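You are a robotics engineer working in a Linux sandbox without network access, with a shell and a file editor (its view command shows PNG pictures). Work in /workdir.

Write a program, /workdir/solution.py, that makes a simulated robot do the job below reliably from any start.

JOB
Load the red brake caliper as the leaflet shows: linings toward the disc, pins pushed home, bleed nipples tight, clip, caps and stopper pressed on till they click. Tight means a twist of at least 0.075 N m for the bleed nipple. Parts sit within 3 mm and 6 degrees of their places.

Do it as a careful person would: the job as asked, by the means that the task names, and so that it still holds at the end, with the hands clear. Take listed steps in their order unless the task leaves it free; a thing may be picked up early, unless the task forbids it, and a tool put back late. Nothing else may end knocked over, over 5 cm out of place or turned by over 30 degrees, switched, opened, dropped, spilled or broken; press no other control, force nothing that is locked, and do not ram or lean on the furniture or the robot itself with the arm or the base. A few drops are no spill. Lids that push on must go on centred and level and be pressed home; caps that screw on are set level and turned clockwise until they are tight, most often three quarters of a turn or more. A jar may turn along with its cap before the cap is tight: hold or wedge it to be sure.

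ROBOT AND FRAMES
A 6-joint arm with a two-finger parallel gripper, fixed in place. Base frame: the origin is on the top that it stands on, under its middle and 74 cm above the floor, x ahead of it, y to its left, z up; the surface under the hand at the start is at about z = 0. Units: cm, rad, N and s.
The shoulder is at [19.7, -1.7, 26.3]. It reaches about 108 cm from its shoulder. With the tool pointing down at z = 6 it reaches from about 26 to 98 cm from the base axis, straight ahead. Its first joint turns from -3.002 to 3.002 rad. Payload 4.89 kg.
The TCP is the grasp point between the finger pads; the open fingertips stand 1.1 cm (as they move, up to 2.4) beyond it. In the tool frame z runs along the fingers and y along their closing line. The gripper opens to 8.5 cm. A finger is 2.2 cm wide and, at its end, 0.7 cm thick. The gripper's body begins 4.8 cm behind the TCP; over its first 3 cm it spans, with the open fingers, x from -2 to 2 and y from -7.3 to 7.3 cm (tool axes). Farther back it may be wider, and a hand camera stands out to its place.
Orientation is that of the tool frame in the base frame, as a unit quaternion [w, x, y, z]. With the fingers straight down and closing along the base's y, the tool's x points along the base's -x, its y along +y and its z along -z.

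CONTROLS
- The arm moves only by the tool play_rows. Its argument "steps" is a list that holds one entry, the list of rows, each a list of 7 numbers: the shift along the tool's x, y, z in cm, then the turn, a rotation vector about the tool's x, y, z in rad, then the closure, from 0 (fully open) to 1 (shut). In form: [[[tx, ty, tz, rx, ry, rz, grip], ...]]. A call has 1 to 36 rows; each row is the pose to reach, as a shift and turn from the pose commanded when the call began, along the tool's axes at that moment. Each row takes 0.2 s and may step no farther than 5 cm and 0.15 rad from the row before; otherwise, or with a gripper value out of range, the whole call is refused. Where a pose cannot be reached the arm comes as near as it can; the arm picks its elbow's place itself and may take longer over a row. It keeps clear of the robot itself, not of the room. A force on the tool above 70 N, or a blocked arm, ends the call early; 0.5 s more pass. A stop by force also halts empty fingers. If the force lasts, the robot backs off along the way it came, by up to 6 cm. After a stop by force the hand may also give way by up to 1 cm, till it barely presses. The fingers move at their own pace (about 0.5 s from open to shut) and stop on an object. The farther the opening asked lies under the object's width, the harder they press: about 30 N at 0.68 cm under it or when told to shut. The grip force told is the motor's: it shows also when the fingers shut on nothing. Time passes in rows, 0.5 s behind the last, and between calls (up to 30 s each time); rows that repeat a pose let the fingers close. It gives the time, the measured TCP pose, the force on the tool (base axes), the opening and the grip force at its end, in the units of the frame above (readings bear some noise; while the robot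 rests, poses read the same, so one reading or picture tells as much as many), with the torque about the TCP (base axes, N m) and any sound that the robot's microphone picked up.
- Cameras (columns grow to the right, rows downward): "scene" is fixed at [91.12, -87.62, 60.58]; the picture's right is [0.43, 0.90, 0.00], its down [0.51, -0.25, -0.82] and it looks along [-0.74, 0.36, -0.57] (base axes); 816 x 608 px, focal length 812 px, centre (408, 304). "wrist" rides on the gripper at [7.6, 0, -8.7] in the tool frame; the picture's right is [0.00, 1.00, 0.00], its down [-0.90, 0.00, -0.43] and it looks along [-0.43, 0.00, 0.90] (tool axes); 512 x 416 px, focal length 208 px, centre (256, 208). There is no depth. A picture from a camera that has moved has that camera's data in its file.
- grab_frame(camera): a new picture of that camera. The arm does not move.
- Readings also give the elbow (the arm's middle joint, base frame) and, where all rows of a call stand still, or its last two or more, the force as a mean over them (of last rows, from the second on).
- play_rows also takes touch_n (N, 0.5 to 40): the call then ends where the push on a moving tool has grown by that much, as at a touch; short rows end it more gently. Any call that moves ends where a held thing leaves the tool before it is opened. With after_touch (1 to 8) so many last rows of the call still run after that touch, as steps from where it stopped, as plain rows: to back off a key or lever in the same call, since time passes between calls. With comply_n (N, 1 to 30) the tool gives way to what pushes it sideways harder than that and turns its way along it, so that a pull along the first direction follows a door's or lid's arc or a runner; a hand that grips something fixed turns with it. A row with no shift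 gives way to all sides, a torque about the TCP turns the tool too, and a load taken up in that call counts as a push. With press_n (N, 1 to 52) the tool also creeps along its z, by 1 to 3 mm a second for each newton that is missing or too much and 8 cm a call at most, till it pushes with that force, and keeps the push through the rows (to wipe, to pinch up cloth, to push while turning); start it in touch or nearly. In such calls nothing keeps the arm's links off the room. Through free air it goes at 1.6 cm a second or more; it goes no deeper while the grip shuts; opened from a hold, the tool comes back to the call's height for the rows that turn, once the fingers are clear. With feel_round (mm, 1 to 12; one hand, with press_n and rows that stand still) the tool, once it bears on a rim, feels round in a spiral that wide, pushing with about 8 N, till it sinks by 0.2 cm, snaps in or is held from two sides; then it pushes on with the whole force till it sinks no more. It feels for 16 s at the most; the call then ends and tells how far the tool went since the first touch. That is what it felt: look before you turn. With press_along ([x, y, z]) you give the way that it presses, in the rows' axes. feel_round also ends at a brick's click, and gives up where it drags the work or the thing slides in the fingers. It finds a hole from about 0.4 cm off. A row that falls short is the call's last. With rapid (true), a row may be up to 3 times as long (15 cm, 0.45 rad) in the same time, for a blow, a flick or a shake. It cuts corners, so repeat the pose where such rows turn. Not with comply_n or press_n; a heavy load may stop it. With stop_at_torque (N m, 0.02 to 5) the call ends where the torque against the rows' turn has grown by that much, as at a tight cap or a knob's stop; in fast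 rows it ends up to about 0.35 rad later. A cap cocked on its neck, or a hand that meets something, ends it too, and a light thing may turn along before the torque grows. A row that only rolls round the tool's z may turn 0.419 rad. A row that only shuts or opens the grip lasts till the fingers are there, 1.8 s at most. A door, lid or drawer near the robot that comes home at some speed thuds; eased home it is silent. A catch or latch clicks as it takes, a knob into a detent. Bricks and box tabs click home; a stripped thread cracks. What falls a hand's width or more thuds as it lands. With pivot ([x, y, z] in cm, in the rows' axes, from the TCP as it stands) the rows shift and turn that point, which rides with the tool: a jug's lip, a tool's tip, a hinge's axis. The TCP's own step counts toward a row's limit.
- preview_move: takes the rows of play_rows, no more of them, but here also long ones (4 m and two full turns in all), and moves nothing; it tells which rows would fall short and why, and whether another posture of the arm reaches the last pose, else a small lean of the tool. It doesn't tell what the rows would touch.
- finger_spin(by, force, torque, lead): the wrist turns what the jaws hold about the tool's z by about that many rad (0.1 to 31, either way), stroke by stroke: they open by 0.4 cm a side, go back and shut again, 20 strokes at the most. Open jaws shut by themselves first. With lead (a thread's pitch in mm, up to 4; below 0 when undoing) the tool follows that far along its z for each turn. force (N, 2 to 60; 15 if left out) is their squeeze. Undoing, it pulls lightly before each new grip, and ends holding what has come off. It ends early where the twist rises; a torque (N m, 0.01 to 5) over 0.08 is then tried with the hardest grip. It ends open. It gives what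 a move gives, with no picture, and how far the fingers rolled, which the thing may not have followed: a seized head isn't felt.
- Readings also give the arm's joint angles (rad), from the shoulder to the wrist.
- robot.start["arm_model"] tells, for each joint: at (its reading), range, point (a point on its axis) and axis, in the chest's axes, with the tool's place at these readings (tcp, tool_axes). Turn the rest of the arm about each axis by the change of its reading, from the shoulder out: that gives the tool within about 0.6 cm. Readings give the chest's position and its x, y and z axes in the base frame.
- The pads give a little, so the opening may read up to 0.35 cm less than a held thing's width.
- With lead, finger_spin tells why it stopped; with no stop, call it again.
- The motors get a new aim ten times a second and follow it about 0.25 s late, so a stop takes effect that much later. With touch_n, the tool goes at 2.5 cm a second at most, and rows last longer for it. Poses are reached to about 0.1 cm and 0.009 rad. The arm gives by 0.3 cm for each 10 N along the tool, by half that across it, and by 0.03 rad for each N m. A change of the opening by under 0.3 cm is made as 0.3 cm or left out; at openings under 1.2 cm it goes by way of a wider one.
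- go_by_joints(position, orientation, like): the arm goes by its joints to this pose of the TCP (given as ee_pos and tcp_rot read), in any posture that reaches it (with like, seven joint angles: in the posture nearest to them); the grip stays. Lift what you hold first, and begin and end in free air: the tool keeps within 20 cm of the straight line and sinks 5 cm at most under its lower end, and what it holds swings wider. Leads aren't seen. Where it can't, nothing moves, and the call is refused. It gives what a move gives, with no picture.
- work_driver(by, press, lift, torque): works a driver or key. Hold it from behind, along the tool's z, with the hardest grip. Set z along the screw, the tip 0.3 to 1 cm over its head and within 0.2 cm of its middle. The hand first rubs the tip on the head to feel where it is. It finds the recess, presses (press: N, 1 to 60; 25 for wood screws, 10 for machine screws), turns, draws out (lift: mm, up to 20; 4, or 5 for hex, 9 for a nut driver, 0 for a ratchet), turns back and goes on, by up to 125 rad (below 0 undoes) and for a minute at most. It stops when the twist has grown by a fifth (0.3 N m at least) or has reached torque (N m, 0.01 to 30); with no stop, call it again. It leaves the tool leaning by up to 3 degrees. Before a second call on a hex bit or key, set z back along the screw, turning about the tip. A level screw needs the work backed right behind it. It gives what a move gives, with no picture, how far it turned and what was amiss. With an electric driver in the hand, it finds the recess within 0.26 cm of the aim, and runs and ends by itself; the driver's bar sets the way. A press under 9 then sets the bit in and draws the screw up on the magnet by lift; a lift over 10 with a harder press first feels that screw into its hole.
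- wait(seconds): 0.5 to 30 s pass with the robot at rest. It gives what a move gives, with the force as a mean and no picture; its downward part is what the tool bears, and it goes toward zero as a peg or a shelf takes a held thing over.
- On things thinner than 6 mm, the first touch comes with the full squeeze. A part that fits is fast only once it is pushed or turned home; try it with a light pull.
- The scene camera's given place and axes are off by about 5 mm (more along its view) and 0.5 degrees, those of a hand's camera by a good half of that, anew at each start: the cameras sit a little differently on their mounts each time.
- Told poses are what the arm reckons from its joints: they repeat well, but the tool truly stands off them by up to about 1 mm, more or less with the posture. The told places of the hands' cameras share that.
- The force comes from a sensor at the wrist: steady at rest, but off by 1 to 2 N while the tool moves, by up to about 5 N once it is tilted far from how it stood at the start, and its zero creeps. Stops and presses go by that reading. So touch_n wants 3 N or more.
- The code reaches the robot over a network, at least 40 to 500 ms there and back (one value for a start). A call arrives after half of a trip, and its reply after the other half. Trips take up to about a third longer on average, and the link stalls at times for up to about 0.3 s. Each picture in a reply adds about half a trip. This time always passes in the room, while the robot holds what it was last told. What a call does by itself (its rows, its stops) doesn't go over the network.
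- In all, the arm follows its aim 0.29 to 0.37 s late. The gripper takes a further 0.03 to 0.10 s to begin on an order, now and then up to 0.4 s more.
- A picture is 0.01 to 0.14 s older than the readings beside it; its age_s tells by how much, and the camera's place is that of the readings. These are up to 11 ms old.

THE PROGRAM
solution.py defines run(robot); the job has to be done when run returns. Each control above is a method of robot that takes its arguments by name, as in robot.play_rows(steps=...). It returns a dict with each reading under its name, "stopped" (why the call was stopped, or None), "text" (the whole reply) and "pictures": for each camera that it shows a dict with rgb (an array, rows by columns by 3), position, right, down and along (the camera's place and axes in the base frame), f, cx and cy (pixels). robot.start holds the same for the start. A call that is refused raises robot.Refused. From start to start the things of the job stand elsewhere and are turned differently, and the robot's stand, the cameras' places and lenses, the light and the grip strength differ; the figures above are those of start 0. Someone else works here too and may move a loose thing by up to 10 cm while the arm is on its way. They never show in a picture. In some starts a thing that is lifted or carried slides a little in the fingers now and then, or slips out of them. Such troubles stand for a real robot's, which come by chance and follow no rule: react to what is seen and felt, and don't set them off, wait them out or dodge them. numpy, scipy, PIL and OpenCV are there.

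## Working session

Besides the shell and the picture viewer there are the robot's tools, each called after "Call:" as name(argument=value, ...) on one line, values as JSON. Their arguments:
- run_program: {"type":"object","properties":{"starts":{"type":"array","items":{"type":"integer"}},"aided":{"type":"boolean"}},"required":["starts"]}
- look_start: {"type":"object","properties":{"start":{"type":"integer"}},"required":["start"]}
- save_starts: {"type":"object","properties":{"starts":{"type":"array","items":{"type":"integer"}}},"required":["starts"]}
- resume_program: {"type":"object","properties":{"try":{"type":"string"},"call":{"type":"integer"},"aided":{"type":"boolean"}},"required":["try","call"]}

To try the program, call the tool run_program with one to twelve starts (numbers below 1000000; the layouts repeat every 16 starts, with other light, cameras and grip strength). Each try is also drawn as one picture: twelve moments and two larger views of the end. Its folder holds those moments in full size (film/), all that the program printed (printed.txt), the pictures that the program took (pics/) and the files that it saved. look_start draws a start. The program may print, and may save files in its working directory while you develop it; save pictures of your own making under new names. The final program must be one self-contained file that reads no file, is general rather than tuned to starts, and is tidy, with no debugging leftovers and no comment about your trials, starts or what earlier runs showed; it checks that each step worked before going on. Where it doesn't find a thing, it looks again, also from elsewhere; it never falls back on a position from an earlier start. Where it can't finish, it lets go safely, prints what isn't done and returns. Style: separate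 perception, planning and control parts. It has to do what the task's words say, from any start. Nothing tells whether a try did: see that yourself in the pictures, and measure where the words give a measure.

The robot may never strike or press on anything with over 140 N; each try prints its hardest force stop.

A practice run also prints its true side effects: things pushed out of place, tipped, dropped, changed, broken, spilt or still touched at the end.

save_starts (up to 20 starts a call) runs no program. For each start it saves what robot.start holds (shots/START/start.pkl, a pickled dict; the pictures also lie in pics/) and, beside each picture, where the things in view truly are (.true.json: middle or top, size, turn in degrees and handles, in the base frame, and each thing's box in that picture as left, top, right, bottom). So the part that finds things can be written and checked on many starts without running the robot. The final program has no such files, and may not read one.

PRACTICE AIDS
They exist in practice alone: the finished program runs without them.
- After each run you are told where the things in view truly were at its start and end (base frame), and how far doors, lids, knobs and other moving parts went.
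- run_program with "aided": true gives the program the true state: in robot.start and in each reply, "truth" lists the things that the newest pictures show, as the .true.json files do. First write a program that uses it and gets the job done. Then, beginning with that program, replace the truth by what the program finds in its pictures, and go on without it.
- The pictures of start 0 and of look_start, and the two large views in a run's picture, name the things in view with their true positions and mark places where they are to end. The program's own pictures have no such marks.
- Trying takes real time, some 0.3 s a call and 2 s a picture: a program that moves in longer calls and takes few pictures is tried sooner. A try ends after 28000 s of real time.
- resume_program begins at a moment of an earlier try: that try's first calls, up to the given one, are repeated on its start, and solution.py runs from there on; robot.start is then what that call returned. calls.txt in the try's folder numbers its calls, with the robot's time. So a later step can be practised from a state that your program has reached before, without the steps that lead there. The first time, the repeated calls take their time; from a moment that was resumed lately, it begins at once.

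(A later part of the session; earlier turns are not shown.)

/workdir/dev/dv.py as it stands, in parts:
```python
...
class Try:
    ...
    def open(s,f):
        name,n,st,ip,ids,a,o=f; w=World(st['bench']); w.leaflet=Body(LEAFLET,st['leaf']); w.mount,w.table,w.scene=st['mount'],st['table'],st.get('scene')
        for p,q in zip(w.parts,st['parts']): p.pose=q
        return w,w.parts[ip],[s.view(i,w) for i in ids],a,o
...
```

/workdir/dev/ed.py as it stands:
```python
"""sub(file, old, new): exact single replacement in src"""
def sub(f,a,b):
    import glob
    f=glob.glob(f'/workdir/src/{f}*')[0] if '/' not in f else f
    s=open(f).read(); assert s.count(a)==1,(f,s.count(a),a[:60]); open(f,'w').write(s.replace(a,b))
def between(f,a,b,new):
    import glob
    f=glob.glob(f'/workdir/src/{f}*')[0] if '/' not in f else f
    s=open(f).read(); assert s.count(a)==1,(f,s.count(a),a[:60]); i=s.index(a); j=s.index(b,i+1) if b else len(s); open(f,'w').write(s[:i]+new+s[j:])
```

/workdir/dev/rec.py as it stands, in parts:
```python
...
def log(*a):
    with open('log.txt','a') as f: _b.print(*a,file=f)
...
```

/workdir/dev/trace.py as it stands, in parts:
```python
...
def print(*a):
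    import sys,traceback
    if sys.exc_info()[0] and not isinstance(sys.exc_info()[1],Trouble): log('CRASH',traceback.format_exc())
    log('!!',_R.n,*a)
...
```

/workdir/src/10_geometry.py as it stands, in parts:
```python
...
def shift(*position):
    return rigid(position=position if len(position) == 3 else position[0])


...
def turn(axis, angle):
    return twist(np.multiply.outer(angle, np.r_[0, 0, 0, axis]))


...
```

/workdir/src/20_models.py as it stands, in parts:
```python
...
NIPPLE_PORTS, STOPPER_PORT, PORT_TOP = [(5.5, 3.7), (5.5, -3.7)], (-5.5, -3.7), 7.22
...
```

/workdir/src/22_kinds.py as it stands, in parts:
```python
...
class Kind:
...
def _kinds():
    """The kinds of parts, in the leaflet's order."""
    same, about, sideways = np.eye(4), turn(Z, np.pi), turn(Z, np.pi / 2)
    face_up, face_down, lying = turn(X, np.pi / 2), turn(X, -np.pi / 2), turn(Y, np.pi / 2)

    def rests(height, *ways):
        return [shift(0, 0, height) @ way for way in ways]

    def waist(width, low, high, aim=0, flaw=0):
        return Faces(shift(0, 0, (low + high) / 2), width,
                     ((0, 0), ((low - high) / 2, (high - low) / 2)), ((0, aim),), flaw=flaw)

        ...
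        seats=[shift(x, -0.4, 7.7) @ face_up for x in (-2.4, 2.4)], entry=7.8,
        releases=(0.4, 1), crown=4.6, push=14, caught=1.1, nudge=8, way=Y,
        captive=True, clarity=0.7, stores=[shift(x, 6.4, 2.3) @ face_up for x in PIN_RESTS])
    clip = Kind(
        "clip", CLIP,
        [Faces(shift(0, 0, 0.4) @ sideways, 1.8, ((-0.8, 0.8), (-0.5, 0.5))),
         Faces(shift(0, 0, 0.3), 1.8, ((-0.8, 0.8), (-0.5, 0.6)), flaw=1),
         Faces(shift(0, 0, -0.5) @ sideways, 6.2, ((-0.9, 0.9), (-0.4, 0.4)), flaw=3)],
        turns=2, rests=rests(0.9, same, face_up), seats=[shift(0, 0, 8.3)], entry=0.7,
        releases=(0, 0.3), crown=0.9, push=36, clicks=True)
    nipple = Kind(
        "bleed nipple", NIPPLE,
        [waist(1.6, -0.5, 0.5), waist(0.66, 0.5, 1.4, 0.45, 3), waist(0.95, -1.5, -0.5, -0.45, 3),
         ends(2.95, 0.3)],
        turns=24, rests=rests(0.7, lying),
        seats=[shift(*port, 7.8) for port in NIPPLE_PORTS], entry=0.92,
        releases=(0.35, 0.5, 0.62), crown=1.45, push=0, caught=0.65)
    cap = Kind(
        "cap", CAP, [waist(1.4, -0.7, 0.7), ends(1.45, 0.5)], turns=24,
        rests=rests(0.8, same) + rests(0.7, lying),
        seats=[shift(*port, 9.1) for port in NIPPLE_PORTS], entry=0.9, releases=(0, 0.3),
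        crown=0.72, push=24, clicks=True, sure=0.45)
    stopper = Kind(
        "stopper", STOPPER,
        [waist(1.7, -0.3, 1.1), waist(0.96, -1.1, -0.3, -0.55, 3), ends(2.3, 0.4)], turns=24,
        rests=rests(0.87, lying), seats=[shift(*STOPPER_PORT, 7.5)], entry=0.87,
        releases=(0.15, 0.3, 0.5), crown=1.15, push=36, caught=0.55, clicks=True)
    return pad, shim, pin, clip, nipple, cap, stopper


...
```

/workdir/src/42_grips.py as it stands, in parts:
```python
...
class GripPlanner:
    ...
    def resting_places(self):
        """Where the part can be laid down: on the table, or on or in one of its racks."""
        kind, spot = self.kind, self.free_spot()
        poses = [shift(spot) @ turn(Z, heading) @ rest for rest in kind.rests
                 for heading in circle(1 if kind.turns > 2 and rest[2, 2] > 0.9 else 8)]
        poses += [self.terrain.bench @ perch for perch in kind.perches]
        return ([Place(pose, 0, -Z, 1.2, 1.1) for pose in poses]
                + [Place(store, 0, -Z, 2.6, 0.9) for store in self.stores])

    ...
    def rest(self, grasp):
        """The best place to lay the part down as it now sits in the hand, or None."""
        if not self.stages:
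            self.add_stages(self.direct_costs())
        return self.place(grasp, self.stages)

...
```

Call:
run_program(starts=[96,97,99,101,104,106,109,111], aided=true)

```text
start 96: the program ran to its end; ended at 1973 s after 1020 calls; force stops 0; side effects: none; picture: runs/034_start96/film.png
truly, at the start (base frame, cm): caliper pad middle [45.2, -75.8, 4.0], turned 135.0 degrees; pad shim middle [38.2, -82.7, 4.6], turned 135.0 degrees; pad pin middle [11.5, -57.0, 2.3], turned 135.0 degrees; caliper pad middle [41.8, -79.1, 4.0], turned 135.0 degrees; pad shim middle [35.3, -85.7, 4.6], turned 135.0 degrees; pad pin middle [14.0, -59.5, 2.3], turned 135.0 degrees; spring clip middle [10.3, -40.4, 0.9], turned -180.0 degrees; bleed nipple middle [14.5, -43.9, 0.7], turned -171.0 degrees; bleed nipple middle [4.9, -47.2, 0.7], turned 9.0 degrees; dust cap middle [28.8, -55.9, 1.4], turned 43.0 degrees; dust cap middle [17.0, -73.7, 0.8], turned -71.0 degrees; port stopper middle [13.6, -69.9, 0.9], turned -40.0 degrees
truly, at the end (base frame, cm): caliper pad middle [30.1, -64.7, 5.2], turned -45.0 degrees; pad shim middle [30.8, -64.1, 5.8], turned 135.0 degrees; pad pin middle [27.8, -63.6, 7.6], turned 135.0 degrees; caliper pad middle [28.3, -66.6, 5.2], turned 135.0 degrees; pad shim middle [27.6, -67.3, 5.8], turned -45.0 degrees; pad pin middle [31.2, -67.0, 7.6], turned -45.0 degrees; spring clip middle [29.2, -65.6, 8.3], turned -45.0 degrees; bleed nipple middle [27.9, -59.1, 7.8], turned 105.0 degrees; bleed nipple middle [22.7, -64.3, 7.8], turned -31.0 degrees; dust cap middle [27.9, -59.1, 9.1], turned -99.0 degrees; dust cap middle [22.7, -64.3, 9.1], turned -17.0 degrees; port stopper middle [35.7, -66.9, 7.5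], turned 5.0 degrees; caliper leaflet middle [0.3, -79.7, 13.3], turned 133.0 degrees

start 97: the program ran to its end; ended at 2860 s after 1526 calls; force stops 0; side effects: none; picture: runs/034_start97/film.png
truly, at the start (base frame, cm): caliper pad middle [21.7, 85.5, 4.0], turned -90.0 degrees; pad shim middle [31.5, 85.5, 4.6], turned -90.0 degrees; pad pin middle [32.2, 48.4, 2.3], turned -90.0 degrees; caliper pad middle [26.5, 85.5, 4.0], turned -90.0 degrees; pad shim middle [35.7, 85.5, 4.6], turned -90.0 degrees; pad pin middle [32.2, 52.0, 2.3], turned -90.0 degrees; spring clip middle [13.3, 50.6, 0.9], turned -117.0 degrees; bleed nipple middle [23.2, 55.5, 0.8], turned -13.0 degrees; bleed nipple middle [23.2, 39.6, 0.7], turned -147.0 degrees; dust cap middle [30.3, 36.5, 0.8], turned 171.0 degrees; dust cap middle [19.4, 78.6, 0.8], turned -58.0 degrees; port stopper middle [25.0, 77.7, 0.9], turned -96.0 degrees; thick washer middle [27.6, 26.9, 2.0], turned -90.0 degrees; dowel sleeve middle [23.0, 23.3, 1.6], turned -90.0 degrees; thick washer middle [27.6, 23.3, 2.0], turned -90.0 degrees; dowel sleeve middle [23.0, 19.7, 1.6], turned -90.0 degrees
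truly, at the end (base frame, cm): caliper pad middle [24.4, 67.0, 5.2], turned 90.0 degrees; pad shim middle [23.5, 67.1, 5.8], turned -90.0 degrees; pad pin middle [25.4, 64.6, 7.6], turned -90.0 degrees; caliper pad middle [27.2, 67.0, 5.3], turned -90.0 degrees; pad shim middle [28.0, 66.9, 5.8], turned 90.0 degrees; pad pin middle [25.4, 69.4, 7.6], turned -90.0 degrees; spring clip middle [25.8, 67.0, 8.3], turned 90.0 degrees; bleed nipple middle [29.5, 61.5, 7.8], turned 165.0 degrees; bleed nipple middle [22.1, 61.5, 7.8], turned -88.0 degrees; dust cap middle [29.5, 61.5, 9.1], turned -24.0 degrees; dust cap middle [22.1, 61.5, 9.1], turned 12.0 degrees; port stopper middle [22.1, 72.5, 7.5], turned -130.0 degrees; caliper leaflet middle [55.3, 67.2, 13.3], turned -96.0 degrees; lead boot middle [21.1, 118.9, 1.0], turned 179.0 degrees; lead boot middle [24.8, 119.7, 1.0], turned 179.0 degrees

start 99: the program ran to its end; ended at 2318 s after 1273 calls; force stops 0; side effects: none; picture: runs/034_start99/film.png
truly, at the start (base frame, cm): caliper pad middle [21.6, 75.5, 4.0], turned -90.0 degrees; pad shim middle [31.5, 75.5, 4.6], turned -90.0 degrees; pad pin middle [32.2, 38.5, 2.3], turned -90.0 degrees; caliper pad middle [26.4, 75.5, 4.0], turned -90.0 degrees; pad shim middle [35.7, 75.5, 4.6], turned -90.0 degrees; pad pin middle [32.2, 42.0, 2.3], turned -90.0 degrees; spring clip middle [37.9, 32.0, 1.3], turned 136.0 degrees; bleed nipple middle [37.3, 53.9, 0.7], turned -94.0 degrees; bleed nipple middle [11.4, 50.5, 0.7], turned -1.0 degrees; dust cap middle [39.6, 59.5, 0.8], turned -144.0 degrees; dust cap middle [41.3, 50.8, 0.8], turned 80.0 degrees; port stopper middle [22.6, 26.4, 0.9], turned 6.0 degrees
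truly, at the end (base frame, cm): caliper pad middle [24.4, 57.0, 5.2], turned 91.0 degrees; pad shim middle [23.4, 57.0, 5.8], turned 90.0 degrees; pad pin middle [25.4, 54.6, 7.6], turned 90.0 degrees; caliper pad middle [27.1, 57.0, 5.2], turned -90.0 degrees; pad shim middle [28.1, 56.9, 5.8], turned 90.0 degrees; pad pin middle [25.4, 59.4, 7.6], turned 90.0 degrees; spring clip middle [25.8, 57.0, 8.3], turned 90.0 degrees; bleed nipple middle [22.1, 51.5, 7.8], turned -122.0 degrees; bleed nipple middle [29.5, 51.5, 7.8], turned -42.0 degrees; dust cap middle [29.5, 51.5, 9.1], turned -160.0 degrees; dust cap middle [22.1, 51.5, 9.1], turned 177.0 degrees; port stopper middle [22.1, 62.5, 7.5], turned -78.0 degrees; caliper leaflet middle [55.5, 62.3, 13.3], turned -93.0 degrees; lead boot middle [21.0, 108.9, 1.0], turned 179.0 degrees; lead boot middle [24.7, 109.7, 1.0], turned 179.0 degrees

start 101: the program ran to its end; ended at 3240 s after 1608 calls; force stops 0; side effects: none; picture: runs/034_start101/film.png
truly, at the start (base frame, cm): caliper pad middle [45.2, -68.7, 4.0], turned 135.0 degrees; pad shim middle [38.2, -75.7, 4.6], turned 135.0 degrees; pad pin middle [11.5, -49.9, 2.3], turned 135.0 degrees; caliper pad middle [41.8, -72.1, 4.0], turned 135.0 degrees; pad shim middle [35.3, -78.6, 4.6], turned 135.0 degrees; pad pin middle [14.0, -52.4, 2.3], turned 135.0 degrees; spring clip middle [35.8, -46.7, 0.9], turned 172.0 degrees; bleed nipple middle [42.7, -61.2, 0.7], turned -61.0 degrees; bleed nipple middle [32.1, -51.0, 1.3], turned 25.0 degrees; dust cap middle [20.2, -67.6, 0.8], turned 76.0 degrees; dust cap middle [9.6, -63.2, 0.8], turned -78.0 degrees; port stopper middle [3.0, -52.1, 0.8], turned -108.0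 degrees; thick washer middle [-0.5, -31.5, 2.0], turned 135.0 degrees; dowel sleeve middle [0.2, -25.7, 1.6], turned 135.0 degrees; thick washer middle [-3.0, -28.9, 2.0], turned 135.0 degrees
truly, at the end (base frame, cm): caliper pad middle [30.1, -57.6, 5.2], turned -45.0 degrees; pad shim middle [30.8, -57.0, 5.8], turned 135.0 degrees; pad pin middle [27.7, -56.6, 7.6], turned 135.0 degrees; caliper pad middle [28.1, -59.4, 5.2], turned 135.0 degrees; pad shim middle [27.6, -60.2, 5.8], turned -45.0 degrees; pad pin middle [31.2, -60.0, 7.6], turned 135.0 degrees; spring clip middle [29.2, -58.5, 8.3], turned 135.0 degrees; bleed nipple middle [22.7, -57.3, 7.8], turned -122.0 degrees; bleed nipple middle [27.9, -52.0, 7.8], turned -135.0 degrees; dust cap middle [27.9, -52.0, 9.1], turned 152.0 degrees; dust cap middle [22.7, -57.3, 9.1], turned -80.0 degrees; port stopper middle [35.7, -59.8, 7.5], turned 25.0 degrees; caliper leaflet middle [7.5, -80.9, 13.3], turned 136.0 degrees

start 104: the program ran to its end; ended at 2643 s after 1438 calls; force stops 0; side effects: none; picture: runs/034_start104/film.png
truly, at the start (base frame, cm): caliper pad middle [21.7, 80.5, 4.0], turned -90.0 degrees; pad shim middle [31.5, 80.5, 4.6], turned -90.0 degrees; pad pin middle [32.2, 43.4, 2.3], turned -90.0 degrees; caliper pad middle [26.5, 80.5, 4.0], turned -90.0 degrees; pad shim middle [35.7, 80.5, 4.6], turned -90.0 degrees; pad pin middle [32.2, 47.0, 2.3], turned -90.0 degrees; spring clip middle [24.7, 31.6, 0.9], turned -122.0 degrees; bleed nipple middle [14.1, 37.1, 0.7], turned -55.0 degrees; bleed nipple middle [31.9, 72.7, 0.7], turned 133.0 degrees; dust cap middle [24.3, 38.4, 1.6], turned 133.0 degrees; dust cap middle [40.2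, 48.7, 0.8], turned -140.0 degrees; port stopper middle [28.7, 53.2, 1.5], turned -28.0 degrees; caliper leaflet middle [56.4, 50.4, 13.3], turned -87.0 degrees; base gasket middle [35.4, 20.9, 1.9], turned -90.0 degrees; head gasket middle [35.4, 12.1, 1.9], turned -90.0 degrees; thick washer middle [27.6, 21.9, 2.0], turned -90.0 degrees
truly, at the end (base frame, cm): caliper pad middle [24.4, 61.9, 5.2], turned 90.0 degrees; pad shim middle [23.5, 62.1, 5.8], turned -90.0 degrees; pad pin middle [25.4, 64.4, 7.6], turned -90.0 degrees; caliper pad middle [27.2, 62.0, 5.2], turned -90.0 degrees; pad shim middle [28.1, 62.0, 5.8], turned -90.0 degrees; pad pin middle [25.4, 59.6, 7.6], turned 90.0 degrees; spring clip middle [25.8, 62.0, 8.3], turned 90.0 degrees; bleed nipple middle [22.1, 56.5, 7.8], turned 104.0 degrees; bleed nipple middle [29.5, 56.5, 7.8], turned 122.0 degrees; dust cap middle [22.1, 56.5, 9.1], turned 130.0 degrees; dust cap middle [29.5, 56.5, 9.1], turned -29.0 degrees; port stopper middle [22.1, 67.5, 7.5], turned 168.0 degrees; caliper leaflet middle [56.4, 50.4, 13.3], turned -87.0 degrees; lead boot middle [21.1, 113.9, 1.0], turned 179.0 degrees; lead boot middle [24.8, 114.7, 1.0], turned 179.0 degrees

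start 106: the program ran to its end; ended at 3575 s after 1800 calls; force stops 0; side effects: none; picture: runs/034_start106/film.png
truly, at the start (base frame, cm): caliper pad middle [21.7, 90.5, 4.0], turned -90.0 degrees; pad shim middle [31.5, 90.5, 4.6], turned -90.0 degrees; pad pin middle [32.2, 53.4, 2.3], turned -90.0 degrees; caliper pad middle [26.5, 90.5, 4.0], turned -90.0 degrees; pad shim middle [35.7, 90.5, 4.6], turned -90.0 degrees; pad pin middle [32.2, 57.0, 2.3], turned -90.0 degrees; spring clip middle [35.5, 76.2, 1.2], turned 19.0 degrees; bleed nipple middle [34.3, 42.4, 0.7], turned 75.0 degrees; bleed nipple middle [17.1, 67.5, 0.7], turned 154.0 degrees; dust cap middle [18.6, 39.4, 0.8], turned 64.0 degrees; dust cap middle [10.3, 63.3, 0.8], turned 62.0 degrees; port stopper middle [27.6, 42.9, 0.9], turned 51.0 degrees; base gasket middle [35.4, 30.9, 1.9], turned -90.0 degrees; thick washer middle [27.6, 31.9, 2.0], turned -90.0 degrees; thick washer middle [27.6, 28.3, 2.0], turned -90.0 degrees; head gasket middle [35.4, 22.1, 1.9], turned -90.0 degrees
truly, at the end (base frame, cm):

start 109: the program ran to its end; ended at 2108 s after 1015 calls; force stops 0; side effects: none; picture: runs/034_start109/film.png
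truly, at the start (base frame, cm): caliper pad middle [21.7, 80.5, 4.0], turned -90.0 degrees; pad shim middle [31.5, 80.5, 4.6], turned -90.0 degrees; pad pin middle [32.2, 43.4, 2.3], turned -90.0 degrees; caliper pad middle [26.5, 80.5, 4.0], turned -90.0 degrees; pad shim middle [35.7, 80.5, 4.6], turned -90.0 degrees; pad pin middle [32.2, 47.0, 2.3], turned -90.0 degrees; spring clip middle [33.8, 34.1, 0.9], turned -22.0 degrees; bleed nipple middle [37.5, 65.6, 0.7], turned -122.0 degrees; bleed nipple middle [17.0, 59.3, 0.7], turned -157.0 degrees; dust cap middle [37.6, 58.0, 0.8], turned -129.0 degrees; dust cap middle [33.4, 55.8, 1.4], turned -14.0 degrees; port stopper middle [24.7, 31.4, 0.9], turned 46.0 degrees; base gasket middle [35.4, 20.9, 1.9], turned -90.0 degrees; head gasket middle [35.4, 12.1, 1.9], turned -90.0 degrees; thick washer middle [27.6, 21.9, 2.0], turned -90.0 degrees; engine leaflet middle [56.7, -4.0, 13.3], turned -90.0 degrees
truly, at the end (base frame, cm): caliper pad middle [24.4, 62.1, 5.2], turned 90.0 degrees; pad shim middle [23.5, 62.0, 5.8], turned 90.0 degrees; pad pin middle [25.4, 59.6, 7.6], turned 90.0 degrees; caliper pad middle [27.2, 62.0, 5.2], turned -90.0 degrees; pad shim middle [28.1, 61.9, 5.8], turned 90.0 degrees; pad pin middle [25.4, 64.4, 7.6], turned -90.0 degrees; spring clip middle [25.8, 62.0, 8.3], turned -90.0 degrees; bleed nipple middle [29.5, 56.5, 7.8], turned 15.0 degrees; bleed nipple middle [22.1, 56.5, 7.8], turned 30.0 degrees; dust cap middle [29.5, 56.5, 9.1], turned 66.0 degrees; dust cap middle [22.1, 56.5, 9.1], turned -78.0 degrees; port stopper middle [22.1, 67.5, 7.5], turned 154.0 degrees; caliper leaflet middle [53.1, 72.0, 13.3], turned -96.0 degrees; lead boot middle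 [21.1, 113.9, 1.0], turned 179.0 degrees; lead boot middle [17.4, 115.1, 1.0], turned 179.0 degrees; lead boot middle [24.8, 114.7, 1.0], turned 179.0 degrees

start 111: the program ran to its end; ended at 2330 s after 1246 calls; force stops 0; side effects: none; picture: runs/034_start111/film.png
truly, at the start (base frame, cm): caliper pad middle [21.6, 85.5, 4.0], turned -90.0 degrees; pad shim middle [31.5, 85.5, 4.6], turned -90.0 degrees; pad pin middle [32.2, 48.5, 2.3], turned -90.0 degrees; caliper pad middle [26.4, 85.5, 4.0], turned -90.0 degrees; pad shim middle [35.7, 85.5, 4.6], turned -90.0 degrees; pad pin middle [32.2, 52.0, 2.3], turned -90.0 degrees; spring clip middle [32.3, 37.9, 0.9], turned 64.0 degrees; bleed nipple middle [40.8, 53.5, 0.7], turned -62.0 degrees; bleed nipple middle [38.3, 62.4, 0.7], turned 23.0 degrees; dust cap middle [38.4, 73.7, 0.8], turned -56.0 degrees; dust cap middle [26.4, 40.1, 0.8], turned 68.0 degrees; port stopper middle [15.7, 62.0, 0.9], turned -4.0 degrees; thick washer middle [27.6, 26.9, 2.0], turned -90.0 degrees; thick washer middle [27.6, 23.3, 2.0], turned -90.0 degrees; base gasket middle [35.4, 25.9, 1.9], turned -90.0 degrees; dowel sleeve middle [23.0, 23.3, 1.6], turned -90.0 degrees
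truly, at the end (base frame, cm): caliper pad middle [24.4, 67.0, 5.3], turned 90.0 degrees; pad shim middle [23.5, 67.0, 5.8], turned -90.0 degrees; pad pin middle [25.4, 64.6, 7.6], turned -90.0 degrees; caliper pad middle [27.2, 67.1, 5.2], turned -90.0 degrees; pad shim middle [28.1, 67.0, 5.8], turned 90.0 degrees; pad pin middle [25.4, 69.4, 7.6], turned 90.0 degrees; spring clip middle [25.8, 67.0, 8.3], turned 90.0 degrees; bleed nipple middle [29.5, 61.5, 7.8], turned -60.0 degrees; bleed nipple middle [22.1, 61.5, 7.8], turned -96.0 degrees; dust cap middle [29.5, 61.5, 9.1], turned 5.0 degrees; dust cap middle [22.1, 61.5, 9.1], turned 141.0 degrees; port stopper middle [22.1, 72.5, 7.5], turned -66.0 degrees; caliper leaflet middle [55.0, 66.6, 13.3], turned -93.0 degrees; lead boot middle [21.0, 118.9, 1.0], turned 179.0 degrees; lead boot middle [24.7, 119.7, 1.0], turned 179.0 degrees
```

```bash
cd /workdir; python3 dev/sm2.py 034 900
```

```text
== 96 *50 PAD100 *120 stage141 PAD187 *205 stage239x2 SHI315 *332 stage366x2 SHI439 *458 PIN502 *521 stage608 PIN656 *674 stage703 CLI761 NIP811 stage826 NIP882 CAP916,965 STO1019 END1020
== 97 *50 PAD102 *122 stage150 PAD197 *215 stage300x2 set_457 stage485x2 noseat595 SHI654 *673 stage740x2 SHI811 *830 noseat873 PIN936 *955 PIN1005 *1023 CLI1061 drag1067 stage1091 NIP1149,1196 CAP1235 met1249x2 drag1272 stage1295x2 CAP1453 stage1467 STO1525 END1526
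== 99 *53 SLIP80 stage103 PAD152 *171 stage224 PAD272 *289 stage319x3 SHI488 *505 drag526 stage553 SLIP554 stage580x2 SHI687 *706 PIN757 *776 PIN818 *837 drag857x2 stage896 CLI954 stage969 NIP1029 stage1044 NIP1100 CAP1134,1167 stage1182 SLIP1183 stage1213 STO1272 END1273
== 101 *52 stage74x2 PAD142 *161 PAD248 *265 stage340 SHI494 *513 stage545x2 SHI615 *634 PIN670 *689 noseat765 drag797 miss820 moved847 stage1119 PIN1165 *1185 moved1201 stage1216 CLI1276 stage1290 NIP1350 stage1378x3 NIP1457 CAP1492,1528 STO1607 END1608
== 104 *56 stage86 PAD133 *153 stage194 PAD241 *259 SHI307 *324 stage372x4 set_856 stage883x2 SHI956 *975 PIN1017 *1036 PIN1074 *1092 CLI1136 stage1151 NIP1208 stage1222 NIP1279 CAP1327,1359 stage1374 STO1437 END1438
== 106 *50 stage78 PAD123 *143 stage164 PAD211 *378 miss424 stage445 SLIP446 stage467 SHI655 *674 noseat705 stage749x2 noseat885x3 stage1217 SHI1274 *1293 PIN1352 *1371 stage1393 PIN1439 *1455 drag1476x14 CRASHcap END1802
== 109 *52 PAD95 *115 stage145 PAD194 *212 stage244x2 SHI336 *353 stage377 SHI441 *460 stage489 PIN535 *554 PIN621 stage650 *653 CLI711 stage726 NIP784 drag790 NIP846 CAP907,940 stage955 STO1014 END1015
== 111 *50 stage79x3 set_245 stage268 PAD313 *333 stage362 PAD409 *427 stage461x2 SHI555 *573 stage605x2 SHI679 *698 stage734 PIN780 *799 PIN851 *870 drag890 stage913x2 CLI976 NIP1023 stage1037 NIP1093 CAP1126,1159 STO1245 END1246
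```

```bash
cd /workdir; awk '{n=($1=="!!"||$1=="HOME")?$2:$1} n>=1450 && n<=1620' runs/034_start106/log.txt | cut -c1-150 | head -36; cat dev/vf.py | head -20
```

```text
  1452 place [ 0.  -0.   8.3] gap 0 tilt 0 w1.81
  1454 CHAOS clip [-4.02  6.48 12.7 ]
!! 1455 clip: chaos
  1461 fit_lying clip [-5.82  8.14  1.54] z [ 0.   -0.99  0.13] r=-0.15 moved 3.03 100deg truth-est [-0.37  9.26 -0.64] t178
  1470 candidates clip [-6.3 17.3  0.9] 0.57
  1476 fit_lying clip [-6.36 17.31  1.04] z [-0.02  0.03 -1.  ] r=0.62 moved 0.12 1deg truth-est [ 0.17  0.09 -0.14] t178
  1476 grasp None stages
  1476 DRAG [-6.36 17.31  3.69] tilt 0 [-0.   -4.35 -0.  ]
    1481 blocked 0.43 before [-6.4  17.33  3.52] F[-0.1 -0.6  1.6] w0.00
  1491 fit_lying clip [-6.35 13.09  1.01] z [-0.01 -0.   -1.  ] r=0.57 moved 2.04 2deg 
  1491 grasp None stages
  1491 DRAG [-6.34 13.09  3.65] tilt 0 [ 4.01 -1.66  0.  ]
    1497 blocked 0.45 before [-6.37 13.11  3.51] F[-0.5 -0.1  0.9] w0.00
  1507 fit_lying clip [-2.37 11.44  0.97] z [-0.02  0.01 -1.  ] r=0.61 moved 2.14 180deg 
  1507 grasp None stages
  1507 DRAG [-2.37 11.44  3.61] tilt 0 [ 1.85 -0.77  0.  ]
    1512 blocked 0.51 before [-2.41 11.43  3.52] F[1.2 0.8 0.8] w0.00
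  1522 fit_lying clip [-0.58 10.78  0.97] z [-0. -0. -1.] r=0.63 moved 0.91 1deg truth-est [ 0.09  0.02 -0.07] t180
  1522 grasp None stages
  1522 DRAG [-0.58 10.78  3.61] tilt 0 [ 2. -0.  0.]
    1527 blocked 0.47 before [-0.61 10.82  3.47] F[0.4 0.2 0.6] w0.00
  1538 fit_lying clip [ 1.43 10.76  0.95] z [ 0.01 -0.01 -1.  ] r=0.63 moved 1.01 1deg truth-est [ 0.08  0.04 -0.05] t180
  1538 grasp None stages
  1538 DRAG [ 1.43 10.76  3.6 ] tilt 0 [-2.  0. -0.]
    1543 blocked 0.51 before [ 1.4  10.79  3.5 ] F[-0.1 -0.6  0.5] w0.00
  1553 fit_lying clip [-0.51 10.82  1.03] z [-0.01  0.02 -1.  ] r=0.57 moved 0.95 2deg truth-est [ 0.12 -0.02 -0.13] t180
  1553 grasp None stages
  1553 DRAG [-0.51 10.82  3.68] tilt 0 [ 2. -0.  0.]
    1559 blocked 0.44 before [-0.55 10.81  3.51] F[-0.6 -0.3  0.7] w0.00
  1569 fit_lying clip [ 1.48 10.82  0.96] z [-0. -0. -1.] r=0.63 moved 1.00 1deg 
  1569 grasp None stages
  1569 DRAG [ 1.48 10.82  3.6 ] tilt 0 [-2.  0. -0.]
    1574 blocked 0.51 before [ 1.45 10.79  3.5 ] F[-0.1 -0.1  0.4] w0.00
  1584 fit_lying clip [-0.54 10.84  0.99] z [-0.01  0.   -1.  ] r=0.59 moved 1.01 1deg truth-est [ 0.15  0.06 -0.09] t180
  1584 grasp None stages
  1584 DRAG [-0.53 10.84  3.63] tilt 0 [ 2. -0.  0.]
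"""vf.py run:call[:name] ... -> crops of fits with overlay and evidence"""
from dv import *
ims=[]; T={}
for a in sys.argv[1:]:
    run,n,*name=a.split(':'); run=run if 'start' in run else sorted(glob.glob(f'/workdir/runs/*_start{run}'))[-1].split('/')[-1]
    if run not in T: T={run:Try(run)}
    name={'h':'fit_held','p':'fit_in_place','l':'fit_lying'}[(name or 'l')[0]]
    w,p,V,args,o=T[run].case(int(n),name); pose=o[0] if o[0] is not None else p.pose; r=p.shape.radius*1.2+.6
    for v in V[:3]:
        v.expect(w.bodies(p))
        ims+=[label(crop(v,origin(pose),r,250),a[-14:]),crop(v,origin(pose),r,250,[Body(p.shape,pose)],img=evim(v,p.shape)//3+bgr(v.rgb)//2)]
show(ims,6)
```

```bash
cd /workdir; cat > dev/lg2.sh <<'EOF'
#!/bin/bash
# lg2.sh run a b [n]: condensed log
awk -v a=$2 -v b=$3 '{n=($1=="!!")?$2:($1=="HOME")?$(NF-3):$1} n+0>=a && n+0<=b' /workdir/runs/$1/log.txt | sed -E 's/ +/ /g; s/\[ /[/g; s/ \]/]/g; s/([0-9]\.[0-9])[0-9]([] ])/\1\2/g; s/truth-est/te/; s/fit_lying/ly/' | awk '{k=$2} k==p && k=="blocked"{c++; next} {if(c) print " (+"c" blocked)"; c=0; p=k; print}' | cut -c1-125 | head -${4:-50}
EOF
chmod +x dev/lg2.sh; dev/lg2.sh 034_start104 324 890 60
```

```text
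 324 heard thud
!! 324 shim: chaos
 330 ly shim [-16.2 9.6 4.8] z [-0.9 0.1 -0.4] r=0.2 moved 3.2 175deg te [16.1 -11.9 1.] t0
 336 ly shim [-18.2 9.8 5.0] z [0.2 0.0 -0.9] r=0.2 moved 1.9 176deg te [18.1 -12.1 0.7] t0
 344 candidates shim [37.6 11.3 2.9] 0.6 [18.8 7.5 2.7] 0.5 [-7.5 2.8 8.2] 0.25
 350 ly None
 356 ly shim [23.3 13.1 1.0] z [0.9 0.3 -0.1] r=0.6 moved 7.4 161deg te [0.0 -0.0 -0.0] t97
 362 ly shim [23.3 13.0 1.0] z [0.9 0.3 -0.1] r=0.7 moved 0.0 0deg te [0.0 0.0 -0.0] t97
 362 grasp [23.4 13.4 2.7] tilt 17 w7.8 o8.5 stages
 368 graze -0.37
 372 fit_held shim [23.3 13.0 3.4] z [0.9 0.3 -0.1] r=0.5 moved 0.0 0deg te [0.0 0.0 -0.0] t97
 372 place [-18.5 -1.7 2.6] gap None tilt 20 w7.80
 375 fit_held shim [-18.4 -1.7 5.3] z [0. -1. -0.] r=0.6 moved 0.1 0deg te [0.0 -0.0 -0.0] t90
 380 blocked 0.1 before [-18.4 -1.5 4.1] F[0.4 0.8 1.] w7.80
 389 ly shim [-18.4 -1.6 2.6] z [-0. -1. -0.] r=0.8 moved 0.0 0deg te [-0.0 -0.0 0.1] t90
 389 grasp [-18.4 -0.7 2.6] tilt 45 w7.8 o8.5 stages
 396 blocked 0.4 before [-18.5 -0.7 2.3] F[0.1 0.7 0.7] w8.32
 397 graze -0.12
 401 fit_held shim [-18.4 -1.5 5.1] z [-0.0 -1. 0.] r=0.3 moved 0.0 2deg te [-0.0 -0.1 0.] t90
 401 place [-18.5 5.7 4.6] gap None tilt 45 w7.80
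 405 fit_held shim [-18.4 5.7 8.5] z [-0. -0. 1.] r=0.3 moved 0.1 1deg te [-0.0 -0.1 0.2] t0
 410 blocked 1.6 before [-18.4 5.7 5.5] F[0.5 0.5 1.3] w7.80
 (+28 blocked)
 552 place [-18.5 9.9 4.6] gap None tilt 45 w7.80
 555 fit_held shim [-18.5 10.0 8.6] z [0. -0. 1.] r=0.3 moved 0.0 0deg te [0.0 -0.1 0.2] t0
 560 blocked 1.5 before [-18.5 9.9 5.5] F[0.7 0.5 1.5] w7.80
 (+28 blocked)
 702 place [-18.5 5.7 4.6] gap None tilt 45 w7.80
 705 fit_held shim [-18.5 5.7 8.6] z [0. 0. 1.] r=0.3 moved 0.0 0deg te [0.0 -0.1 0.2] t0
 710 blocked 1.5 before [-18.4 5.8 5.5] F[-0.3 -0.2 1.5] w7.80
 (+29 blocked)
 856 SET_DOWN
 865 ly shim [0.0 -18.1 0.1] z [-0.0 -1. -0.] r=0.8 moved 4.6 180deg te [-0. 0.0 -0.] t90
 871 ly shim [0. -18.0 0.1] z [-0.0 -1. 0.] r=0.8 moved 0.0 0deg te [0.0 -0.0 -0.] t90
 871 grasp [0.0 -16.9 1.7] tilt 20 w7.8 o8.5 stages
 878 blocked 0.3 before [0.0 -17. 1.4] F[0.5 -0.1 1.2] w8.28
 879 graze -0.13
 883 fit_held shim [-0.0 -18.0 2.7] z [-0.0 -1. 0.0] r=0.7 moved 0.1 1deg te [0.0 -0.0 -0.1] t90
 883 place [-18.5 -1.7 2.6] gap None tilt 21 w7.80
 886 fit_held shim [-18.4 -1.6 5.3] z [-0. -1. -0.0] r=0.7 moved 0.0 1deg te [0. -0.0 -0.1] t91
```

```bash
cd /workdir/dev; cat > _e.py <<'EOF'
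from ed import *
sub('22','''    same, about, sideways = np.eye(4), turn(Z, np.pi), turn(Z, np.pi / 2)
''','''    same, about, sideways, upended = np.eye(4), turn(Z, np.pi), turn(Z, np.pi / 2), turn(X, np.pi)
''')
sub('22','''rests=rests(0.9, same, face_up), seats=[shift(0, 0, 8.3)], entry=0.7,''','''rests=rests(0.9, same, face_up, upended), seats=[shift(0, 0, 8.3)], entry=0.7,''')
sub('22','''rests=rests(0.8, same) + rests(0.7, lying),''','''rests=rests(0.8, same, upended) + rests(0.7, lying),''')
sub('22','''        rests=rests(0.87, lying), seats=[shift(*STOPPER_PORT, 7.5)], entry=0.87,
        releases=(0.15, 0.3, 0.5), crown=1.15, push=36, caught=0.55, clicks=True)''','''        rests=rests(0.87, lying) + rests(1.15, upended), seats=[shift(*STOPPER_PORT, 7.5)],
        entry=0.87, releases=(0.15, 0.3, 0.5), crown=1.15, push=36, caught=0.55, clicks=True)''')
sub('42','''kind.turns > 2 and rest[2, 2] > 0.9''','''kind.turns > 2 and abs(rest[2, 2]) > 0.9''')
EOF
python3 _e.py; cat t_plan.py; python3 t_plan.py 034_start106:1476 034_start106:1522; cd ..; dev/lg2.sh 034_start101 689 1120 40
```

```text
from dv import *
def setw(run,n):
    T=Try(run); w,p,V,a,o=T.case(n,'fit_lying'); return T,w,p,Planner(T.R[0][2])
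def plan(w,pl,p,pose=None,tag=''):
    if pose is not None: p.pose=pose
    t0=time.time(); G=GripPlanner(pl,w,p); g=G.grasp(p.pose,w.terrain()); B=inverse(w.bench.pose)
    if g is None: print(tag,p.kind.name,'None'); return G,g
    i=np.argmin(np.abs(p.kind.grips[0]-inverse(g.held)).sum((1,2))); q=G.place(g,G.seats+G.stages)
    print(tag,p.kind.name,origin(B@p.pose).round(1),'tilt %.0f w%.1f flaw %.1f grip'%(tilt(g.tool)/DEG,g.width,p.kind.grips[2][i]),origin(inverse(g.held)@shift(0,0,fingertip(g.width))).round(2),'->',q and (origin(B@q.pose).round(1).tolist(),q.gap,'tilt %.0f'%(tilt(q.pose@inverse(g.held))/DEG)),'%.0fs'%(time.time()-t0)); return G,g
if __name__=='__main__':
  for a in sys.argv[1:]:
    run,*ns=a.split(':'); T=Try(run); pl=Planner(T.R[0][2])
    for n in ns:
        w,p,V,_,o=T.case(int(n),'fit_lying'); plan(w,pl,p,w.fit_lying(p,V)[0],n)
1476 clip [-6.4 17.3  1. ] tilt 2 w1.8 flaw 1.2 grip [0.   0.   0.72] -> ([0.0, -15.0, 0.9], None, 'tilt 0') 5s
1522 clip [-0.6 10.8  1. ] tilt 0 w1.8 flaw 1.2 grip [0.   0.   0.72] -> ([0.0, -15.0, 0.9], None, 'tilt 0') 5s
!! 689 pin: chaos
 695 ly pin [21.0 11.3 0.7] z [1. 0. -0.] r=0.1 moved 6.8 98deg te [-4.0 -14.4 0.5] t88
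 701 ly pin [19.0 11.3 0.6] z [-1. -0. -0.] r=0.0 moved 2.0 180deg te [-2.0 -14.4 0.6] t88
 709 candidates pin [17.1 -3.1 1.4] 0.61
 715 ly pin [17.0 -3.1 1.2] z [-0.9 0.0 0.0] r=0.5 moved 0.1 3deg te [-0.0 0.0 0.0] t88
 715 grasp [12.6 -2.7 3.6] tilt 5 w1.2 o1.9 
 725 place [2.4 -0.8 7.7] gap 0.4 tilt 0 w1.20
 733 blocked 7.4 before [2.3 -12.9 9.7] F[1. 1.1 -1.] w1.20
 (+4 blocked)
 765 poke raised it is not in its seat
!! 765 pin: it is not in its seat
 791 candidates pin [5. -9.4 1.] 0.2 [35.5 -14.3 11.7] 0.16
 797 ly pin [5. -9.2 0.8] z [-0.6 -0.7 -0.0] r=0.4 moved 0.1 5deg te [0.0 -0.0 -0.0] t93
 797 grasp None 
 797 DRAG [5. -9.2 3.5] tilt 0 [-4.8 -1.9 -0.]
 803 blocked 0.5 before [4.9 -9.2 3.4] F[-0.6 -0.7 -0.1] w0.00
 813 ly pin [2.0 -11.1 0.8] z [0.7 0.7 -0.0] r=0.4 moved 1.0 179deg te [0.2 0.0 -0.3] t88
 813 grasp [2.9 -10.1 2.9] tilt 2 w0.6 o1.3 stages
!! 820 pin: the fingers missed it
 829 ly pin [2.4 -11.6 0.6] z [0.6 0.7 -0.] r=0.3 moved 0.7 5deg te [0.1 0.0 -0.1] t88
 837 candidates pin [2.6 -11.5 0.7] 0.39
 843 ly pin [2.5 -11.5 0.5] z [-0.6 -0.7 0.0] r=0.4 moved 0.1 2deg te [0.0 -0.0 -0.0] t88
 843 grasp [-1.1 -15.5 2.6] tilt 44 w1.2 o2.6 
!! 847 pin: it has been moved
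 855 ly pin [2.5 -11.5 0.6] z [-0.6 -0.7 0.0] r=0.4 moved 0.0 1deg te [0.0 0. -0.1] t88
 863 candidates pin [2.5 -11.5 0.6] 0.3 [5.8 21. 1.] 0.14
 869 ly pin [2.5 -11.5 0.5] z [-0.6 -0.7 0.0] r=0.3 moved 0.0 1deg te [0.0 -0.0 -0.0] t88
 875 ly None
 899 candidates pin [2.5 -11.6 0.9] 0.33
 905 ly pin [2.5 -11.5 0.6] z [-0.6 -0.7 0.0] r=0.4 moved 0.2 178deg te [0.0 -0.0 -0.1] t88
 921 candidates pin [2.6 -11.5 0.6] 0.43
 927 ly pin [2.5 -11.4 0.7] z [-0.6 -0.7 0.0] r=0.4 moved 0.1 1deg te [0.0 -0.0 -0.2] t88
 955 candidates pin [2.5 -11.5 0.6] 0.3 [-2.5 -1.9 8.7] 0.21
 961 ly pin [2.5 -11.5 0.7] z [-0.6 -0.7 0.0] r=0.4 moved 0.0 1deg te [0.0 -0.0 -0.2] t88
 961 grasp [-1.0 -15.5 2.6] tilt 44 w1.2 o1.9 
 969 place [2.4 -0.8 7.7] gap 0.4 tilt 45 w1.20
 972 fit_held pin [2.3 -8.8 9.1] z [0. -1. 0.] r=0.4 moved 0.0 0deg te [0.0 0.0 -0.2] t88
 977 blocked 7.4 before [2.3 -13.6 9.5] F[1. 1.8 -0.2] w1.20
 (+28 blocked)
 1119 place [-7. -15. 0.9] gap None tilt 43 w1.20
```

```bash
cd /workdir; python3 - <<'EOF'
import glob,re
for d in sorted(glob.glob('runs/03[1-4]_*')):
    L=open(d+'/log.txt').read()
    if 'HOME stopper' not in L: continue
    print(d[5:].replace('_start',':'),len(re.findall('heard.*snap',L)),len(re.findall('heard.*crack',L)),end=' | ')
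print()
import collections
print(collections.Counter(m for d in glob.glob('runs/03[1-4]_*') for m in re.findall('heard (.*)',open(d+'/log.txt').read())))
print(collections.Counter(m for d in glob.glob('runs/03[1-4]_*') for m in re.findall(r'spin \((\w+),.*?w\d\.\d\d (.*)',open(d+'/log.txt').read())))
EOF
```

```text
031:100 4 0 | 031:101 4 0 | 031:102 4 0 | 031:103 4 0 | 031:104 4 0 | 031:106 4 0 | 031:96 4 0 | 031:97 4 0 | 031:98 4 0 | 031:99 4 0 | 032:101 4 0 | 032:103 4 0 | 032:107 4 0 | 032:110 4 0 | 032:111 4 0 | 032:96 4 0 | 033:112 4 0 | 033:113 4 0 | 033:114 4 0 | 033:115 4 0 | 033:116 4 0 | 033:117 4 0 | 033:119 4 0 | 033:120 4 0 | 033:121 4 0 | 033:124 4 0 | 033:127 4 0 | 034:101 4 0 | 034:104 4 0 | 034:109 4 0 | 034:111 4 0 | 034:96 4 0 | 034:97 5 0 | 034:99 4 0 | 
Counter({'snap': 142, 'thud': 44, 'pop': 1, 'thud, thud': 1})
Counter({('False', 'None'): 178, ('True', 'the twist at the wrist rose to the torque asked for'): 124})
```

```bash
cd /workdir; grep -l 'heard pop' runs/03[1-4]_*/log.txt; dev/lg2.sh 034_start97 1196 1455 48
```

```text
runs/034_start97/log.txt
 1196 ly bleed nipple [5.5 -3.6 7.8] z [0. -0. 1.] r=0.6 moved 0.3 0deg te [0.0 -0.0 -0.0] t0
HOME bleed nipple 1196 t=2280 gap 0.02
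 1202 ly cap [30.4 4.4 0.7] z [0. -0.0 1.] r=0.8 moved 0.0 1deg te [0.0 0.0 0.0] t0
 1202 grasp [30.4 4.4 2.5] tilt 0 w1.4 o2.8 
 1211 place [5.5 3.7 9.1] gap 0 tilt 0 w0.96
 1225 heard snap
 1226 press [5.4 3.8 10.9] clicks 2
 1235 ly cap [5.4 3.7 9.0] z [0.0 -0.0 1.] r=0.9 moved 0.1 1deg te [0.0 -0. 0.0] t0
HOME cap 1235 t=2343 gap -0.04
 1241 ly cap [-10.7 -4.7 0.7] z [0.9 0.1 0.] r=0.8 moved 1.9 97deg te [0.1 -0.0 -0.] t87
 1241 grasp [-10.9 -4.7 2.7] tilt 0 w1.4 o2.8 stages
 1249 blocked 1.2 before [-10.9 -4.6 4.0] F[-0.6 -0.8 1.9] w2.80
!! 1249 cap: the hand met something
 1258 ly cap [-10.7 -4.7 0.7] z [0.9 0.1 0.] r=0.7 moved 0.0 1deg te [0.1 -0.0 -0.] t87
 1258 grasp [-11.5 -4.8 2.7] tilt 15 w1.4 o2.8 stages
 1264 blocked 0.9 before [-11.5 -4.8 3.7] F[-0.4 -0.3 1.] w2.80
!! 1264 cap: the hand met something
 1272 ly cap [-10.7 -4.7 0.7] z [0.9 0.1 0.] r=0.7 moved 0.0 1deg te [0.1 -0.0 -0.] t87
 1272 grasp [-11.5 -4.8 2.7] tilt 15 w1.4 o2.8 stages
 1272 DRAG [-10.7 -4.7 3.8] tilt 0 [-0. -2.7 -0.]
 1277 blocked 0.5 before [-10.7 -4.7 3.7] F[0.1 0.1 1.7] w0.00
 1287 ly cap [-10.5 -6.0 0.7] z [0.9 0.1 -0.] r=0.7 moved 0.2 0deg te [0.1 -0.0 -0.] t90
 1287 grasp [-10.7 -6.1 2.5] tilt 0 w1.4 o2.8 stages
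 1295 place [5. -15. 0.7] gap None tilt 0 w0.92
 1310 ly cap [5.0 -15.0 0.7] z [-1. 0.0 0.] r=0.7 moved 0.0 0deg te [-0.0 -0.0 -0.] t90
 1310 grasp [3.5 -15.0 2.5] tilt 45 w1.4 o2.8 
 1319 place [5.5 -3.7 9.1] gap 0 tilt 45 w0.96
 1325 heard snap
 1333 ly cap [5.5 -3.7 9.2] z [-0. -0. 1.] r=0.9 moved 0.0 0deg te [-0.0 0.0 0.1] t0
 1339 blocked 0.7 before [5.4 -3.7 12.4] F[0.2 -0.3 0.9] w0.00
 1346 press [5.4 -3.6 12.4] clicks 3
 1347 poke [5.5 -3.7 12.2] False gap 0.18
 1355 ly cap [5.5 -3.7 9.1] z [-0. -0.0 1.] r=0.9 moved 0.0 0deg te [-0. -0. 0.1] t0
 1361 blocked 0.7 before [5.5 -3.7 12.4] F[-0.3 -0.5 1.3] w0.00
 1368 press [5.5 -3.7 12.4] clicks 3
 1369 poke [5.5 -3.7 12.2] False gap 0.17
 1377 ly cap [5.5 -3.6 9.2] z [-0. -0.0 1.] r=0.9 moved 0.0 0deg te [-0.0 -0.0 0.1] t0
 1383 blocked 0.7 before [5.5 -3.7 12.4] F[-0.3 -0.9 1.4] w0.00
 1390 press [5.4 -3.6 12.4] clicks 3
 1391 poke [5.5 -3.7 12.2] False gap 0.17
 1399 ly cap [5.5 -3.7 9.1] z [0.0 0. 1.] r=0.8 moved 0.0 0deg te [0. 0.0 0.1] t0
 1399 grasp [5.5 -3.7 11.0] tilt 0 w1.4 o2.8 
 1406 heard pop
 1409 place [5. -15. 0.8] gap None tilt 0 w1.36
 1423 ly cap [5.0 -15.0 0.8] z [0. -0. 1.] r=0.8 moved 0.0 0deg te [0.0 0.0 0.] t0
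 1423 grasp [5.0 -15.0 2.6] tilt 0 w1.4 o2.8 
 1432 place [5.5 -3.7 9.1] gap 0 tilt 0 w0.92
 1443 heard snap
```

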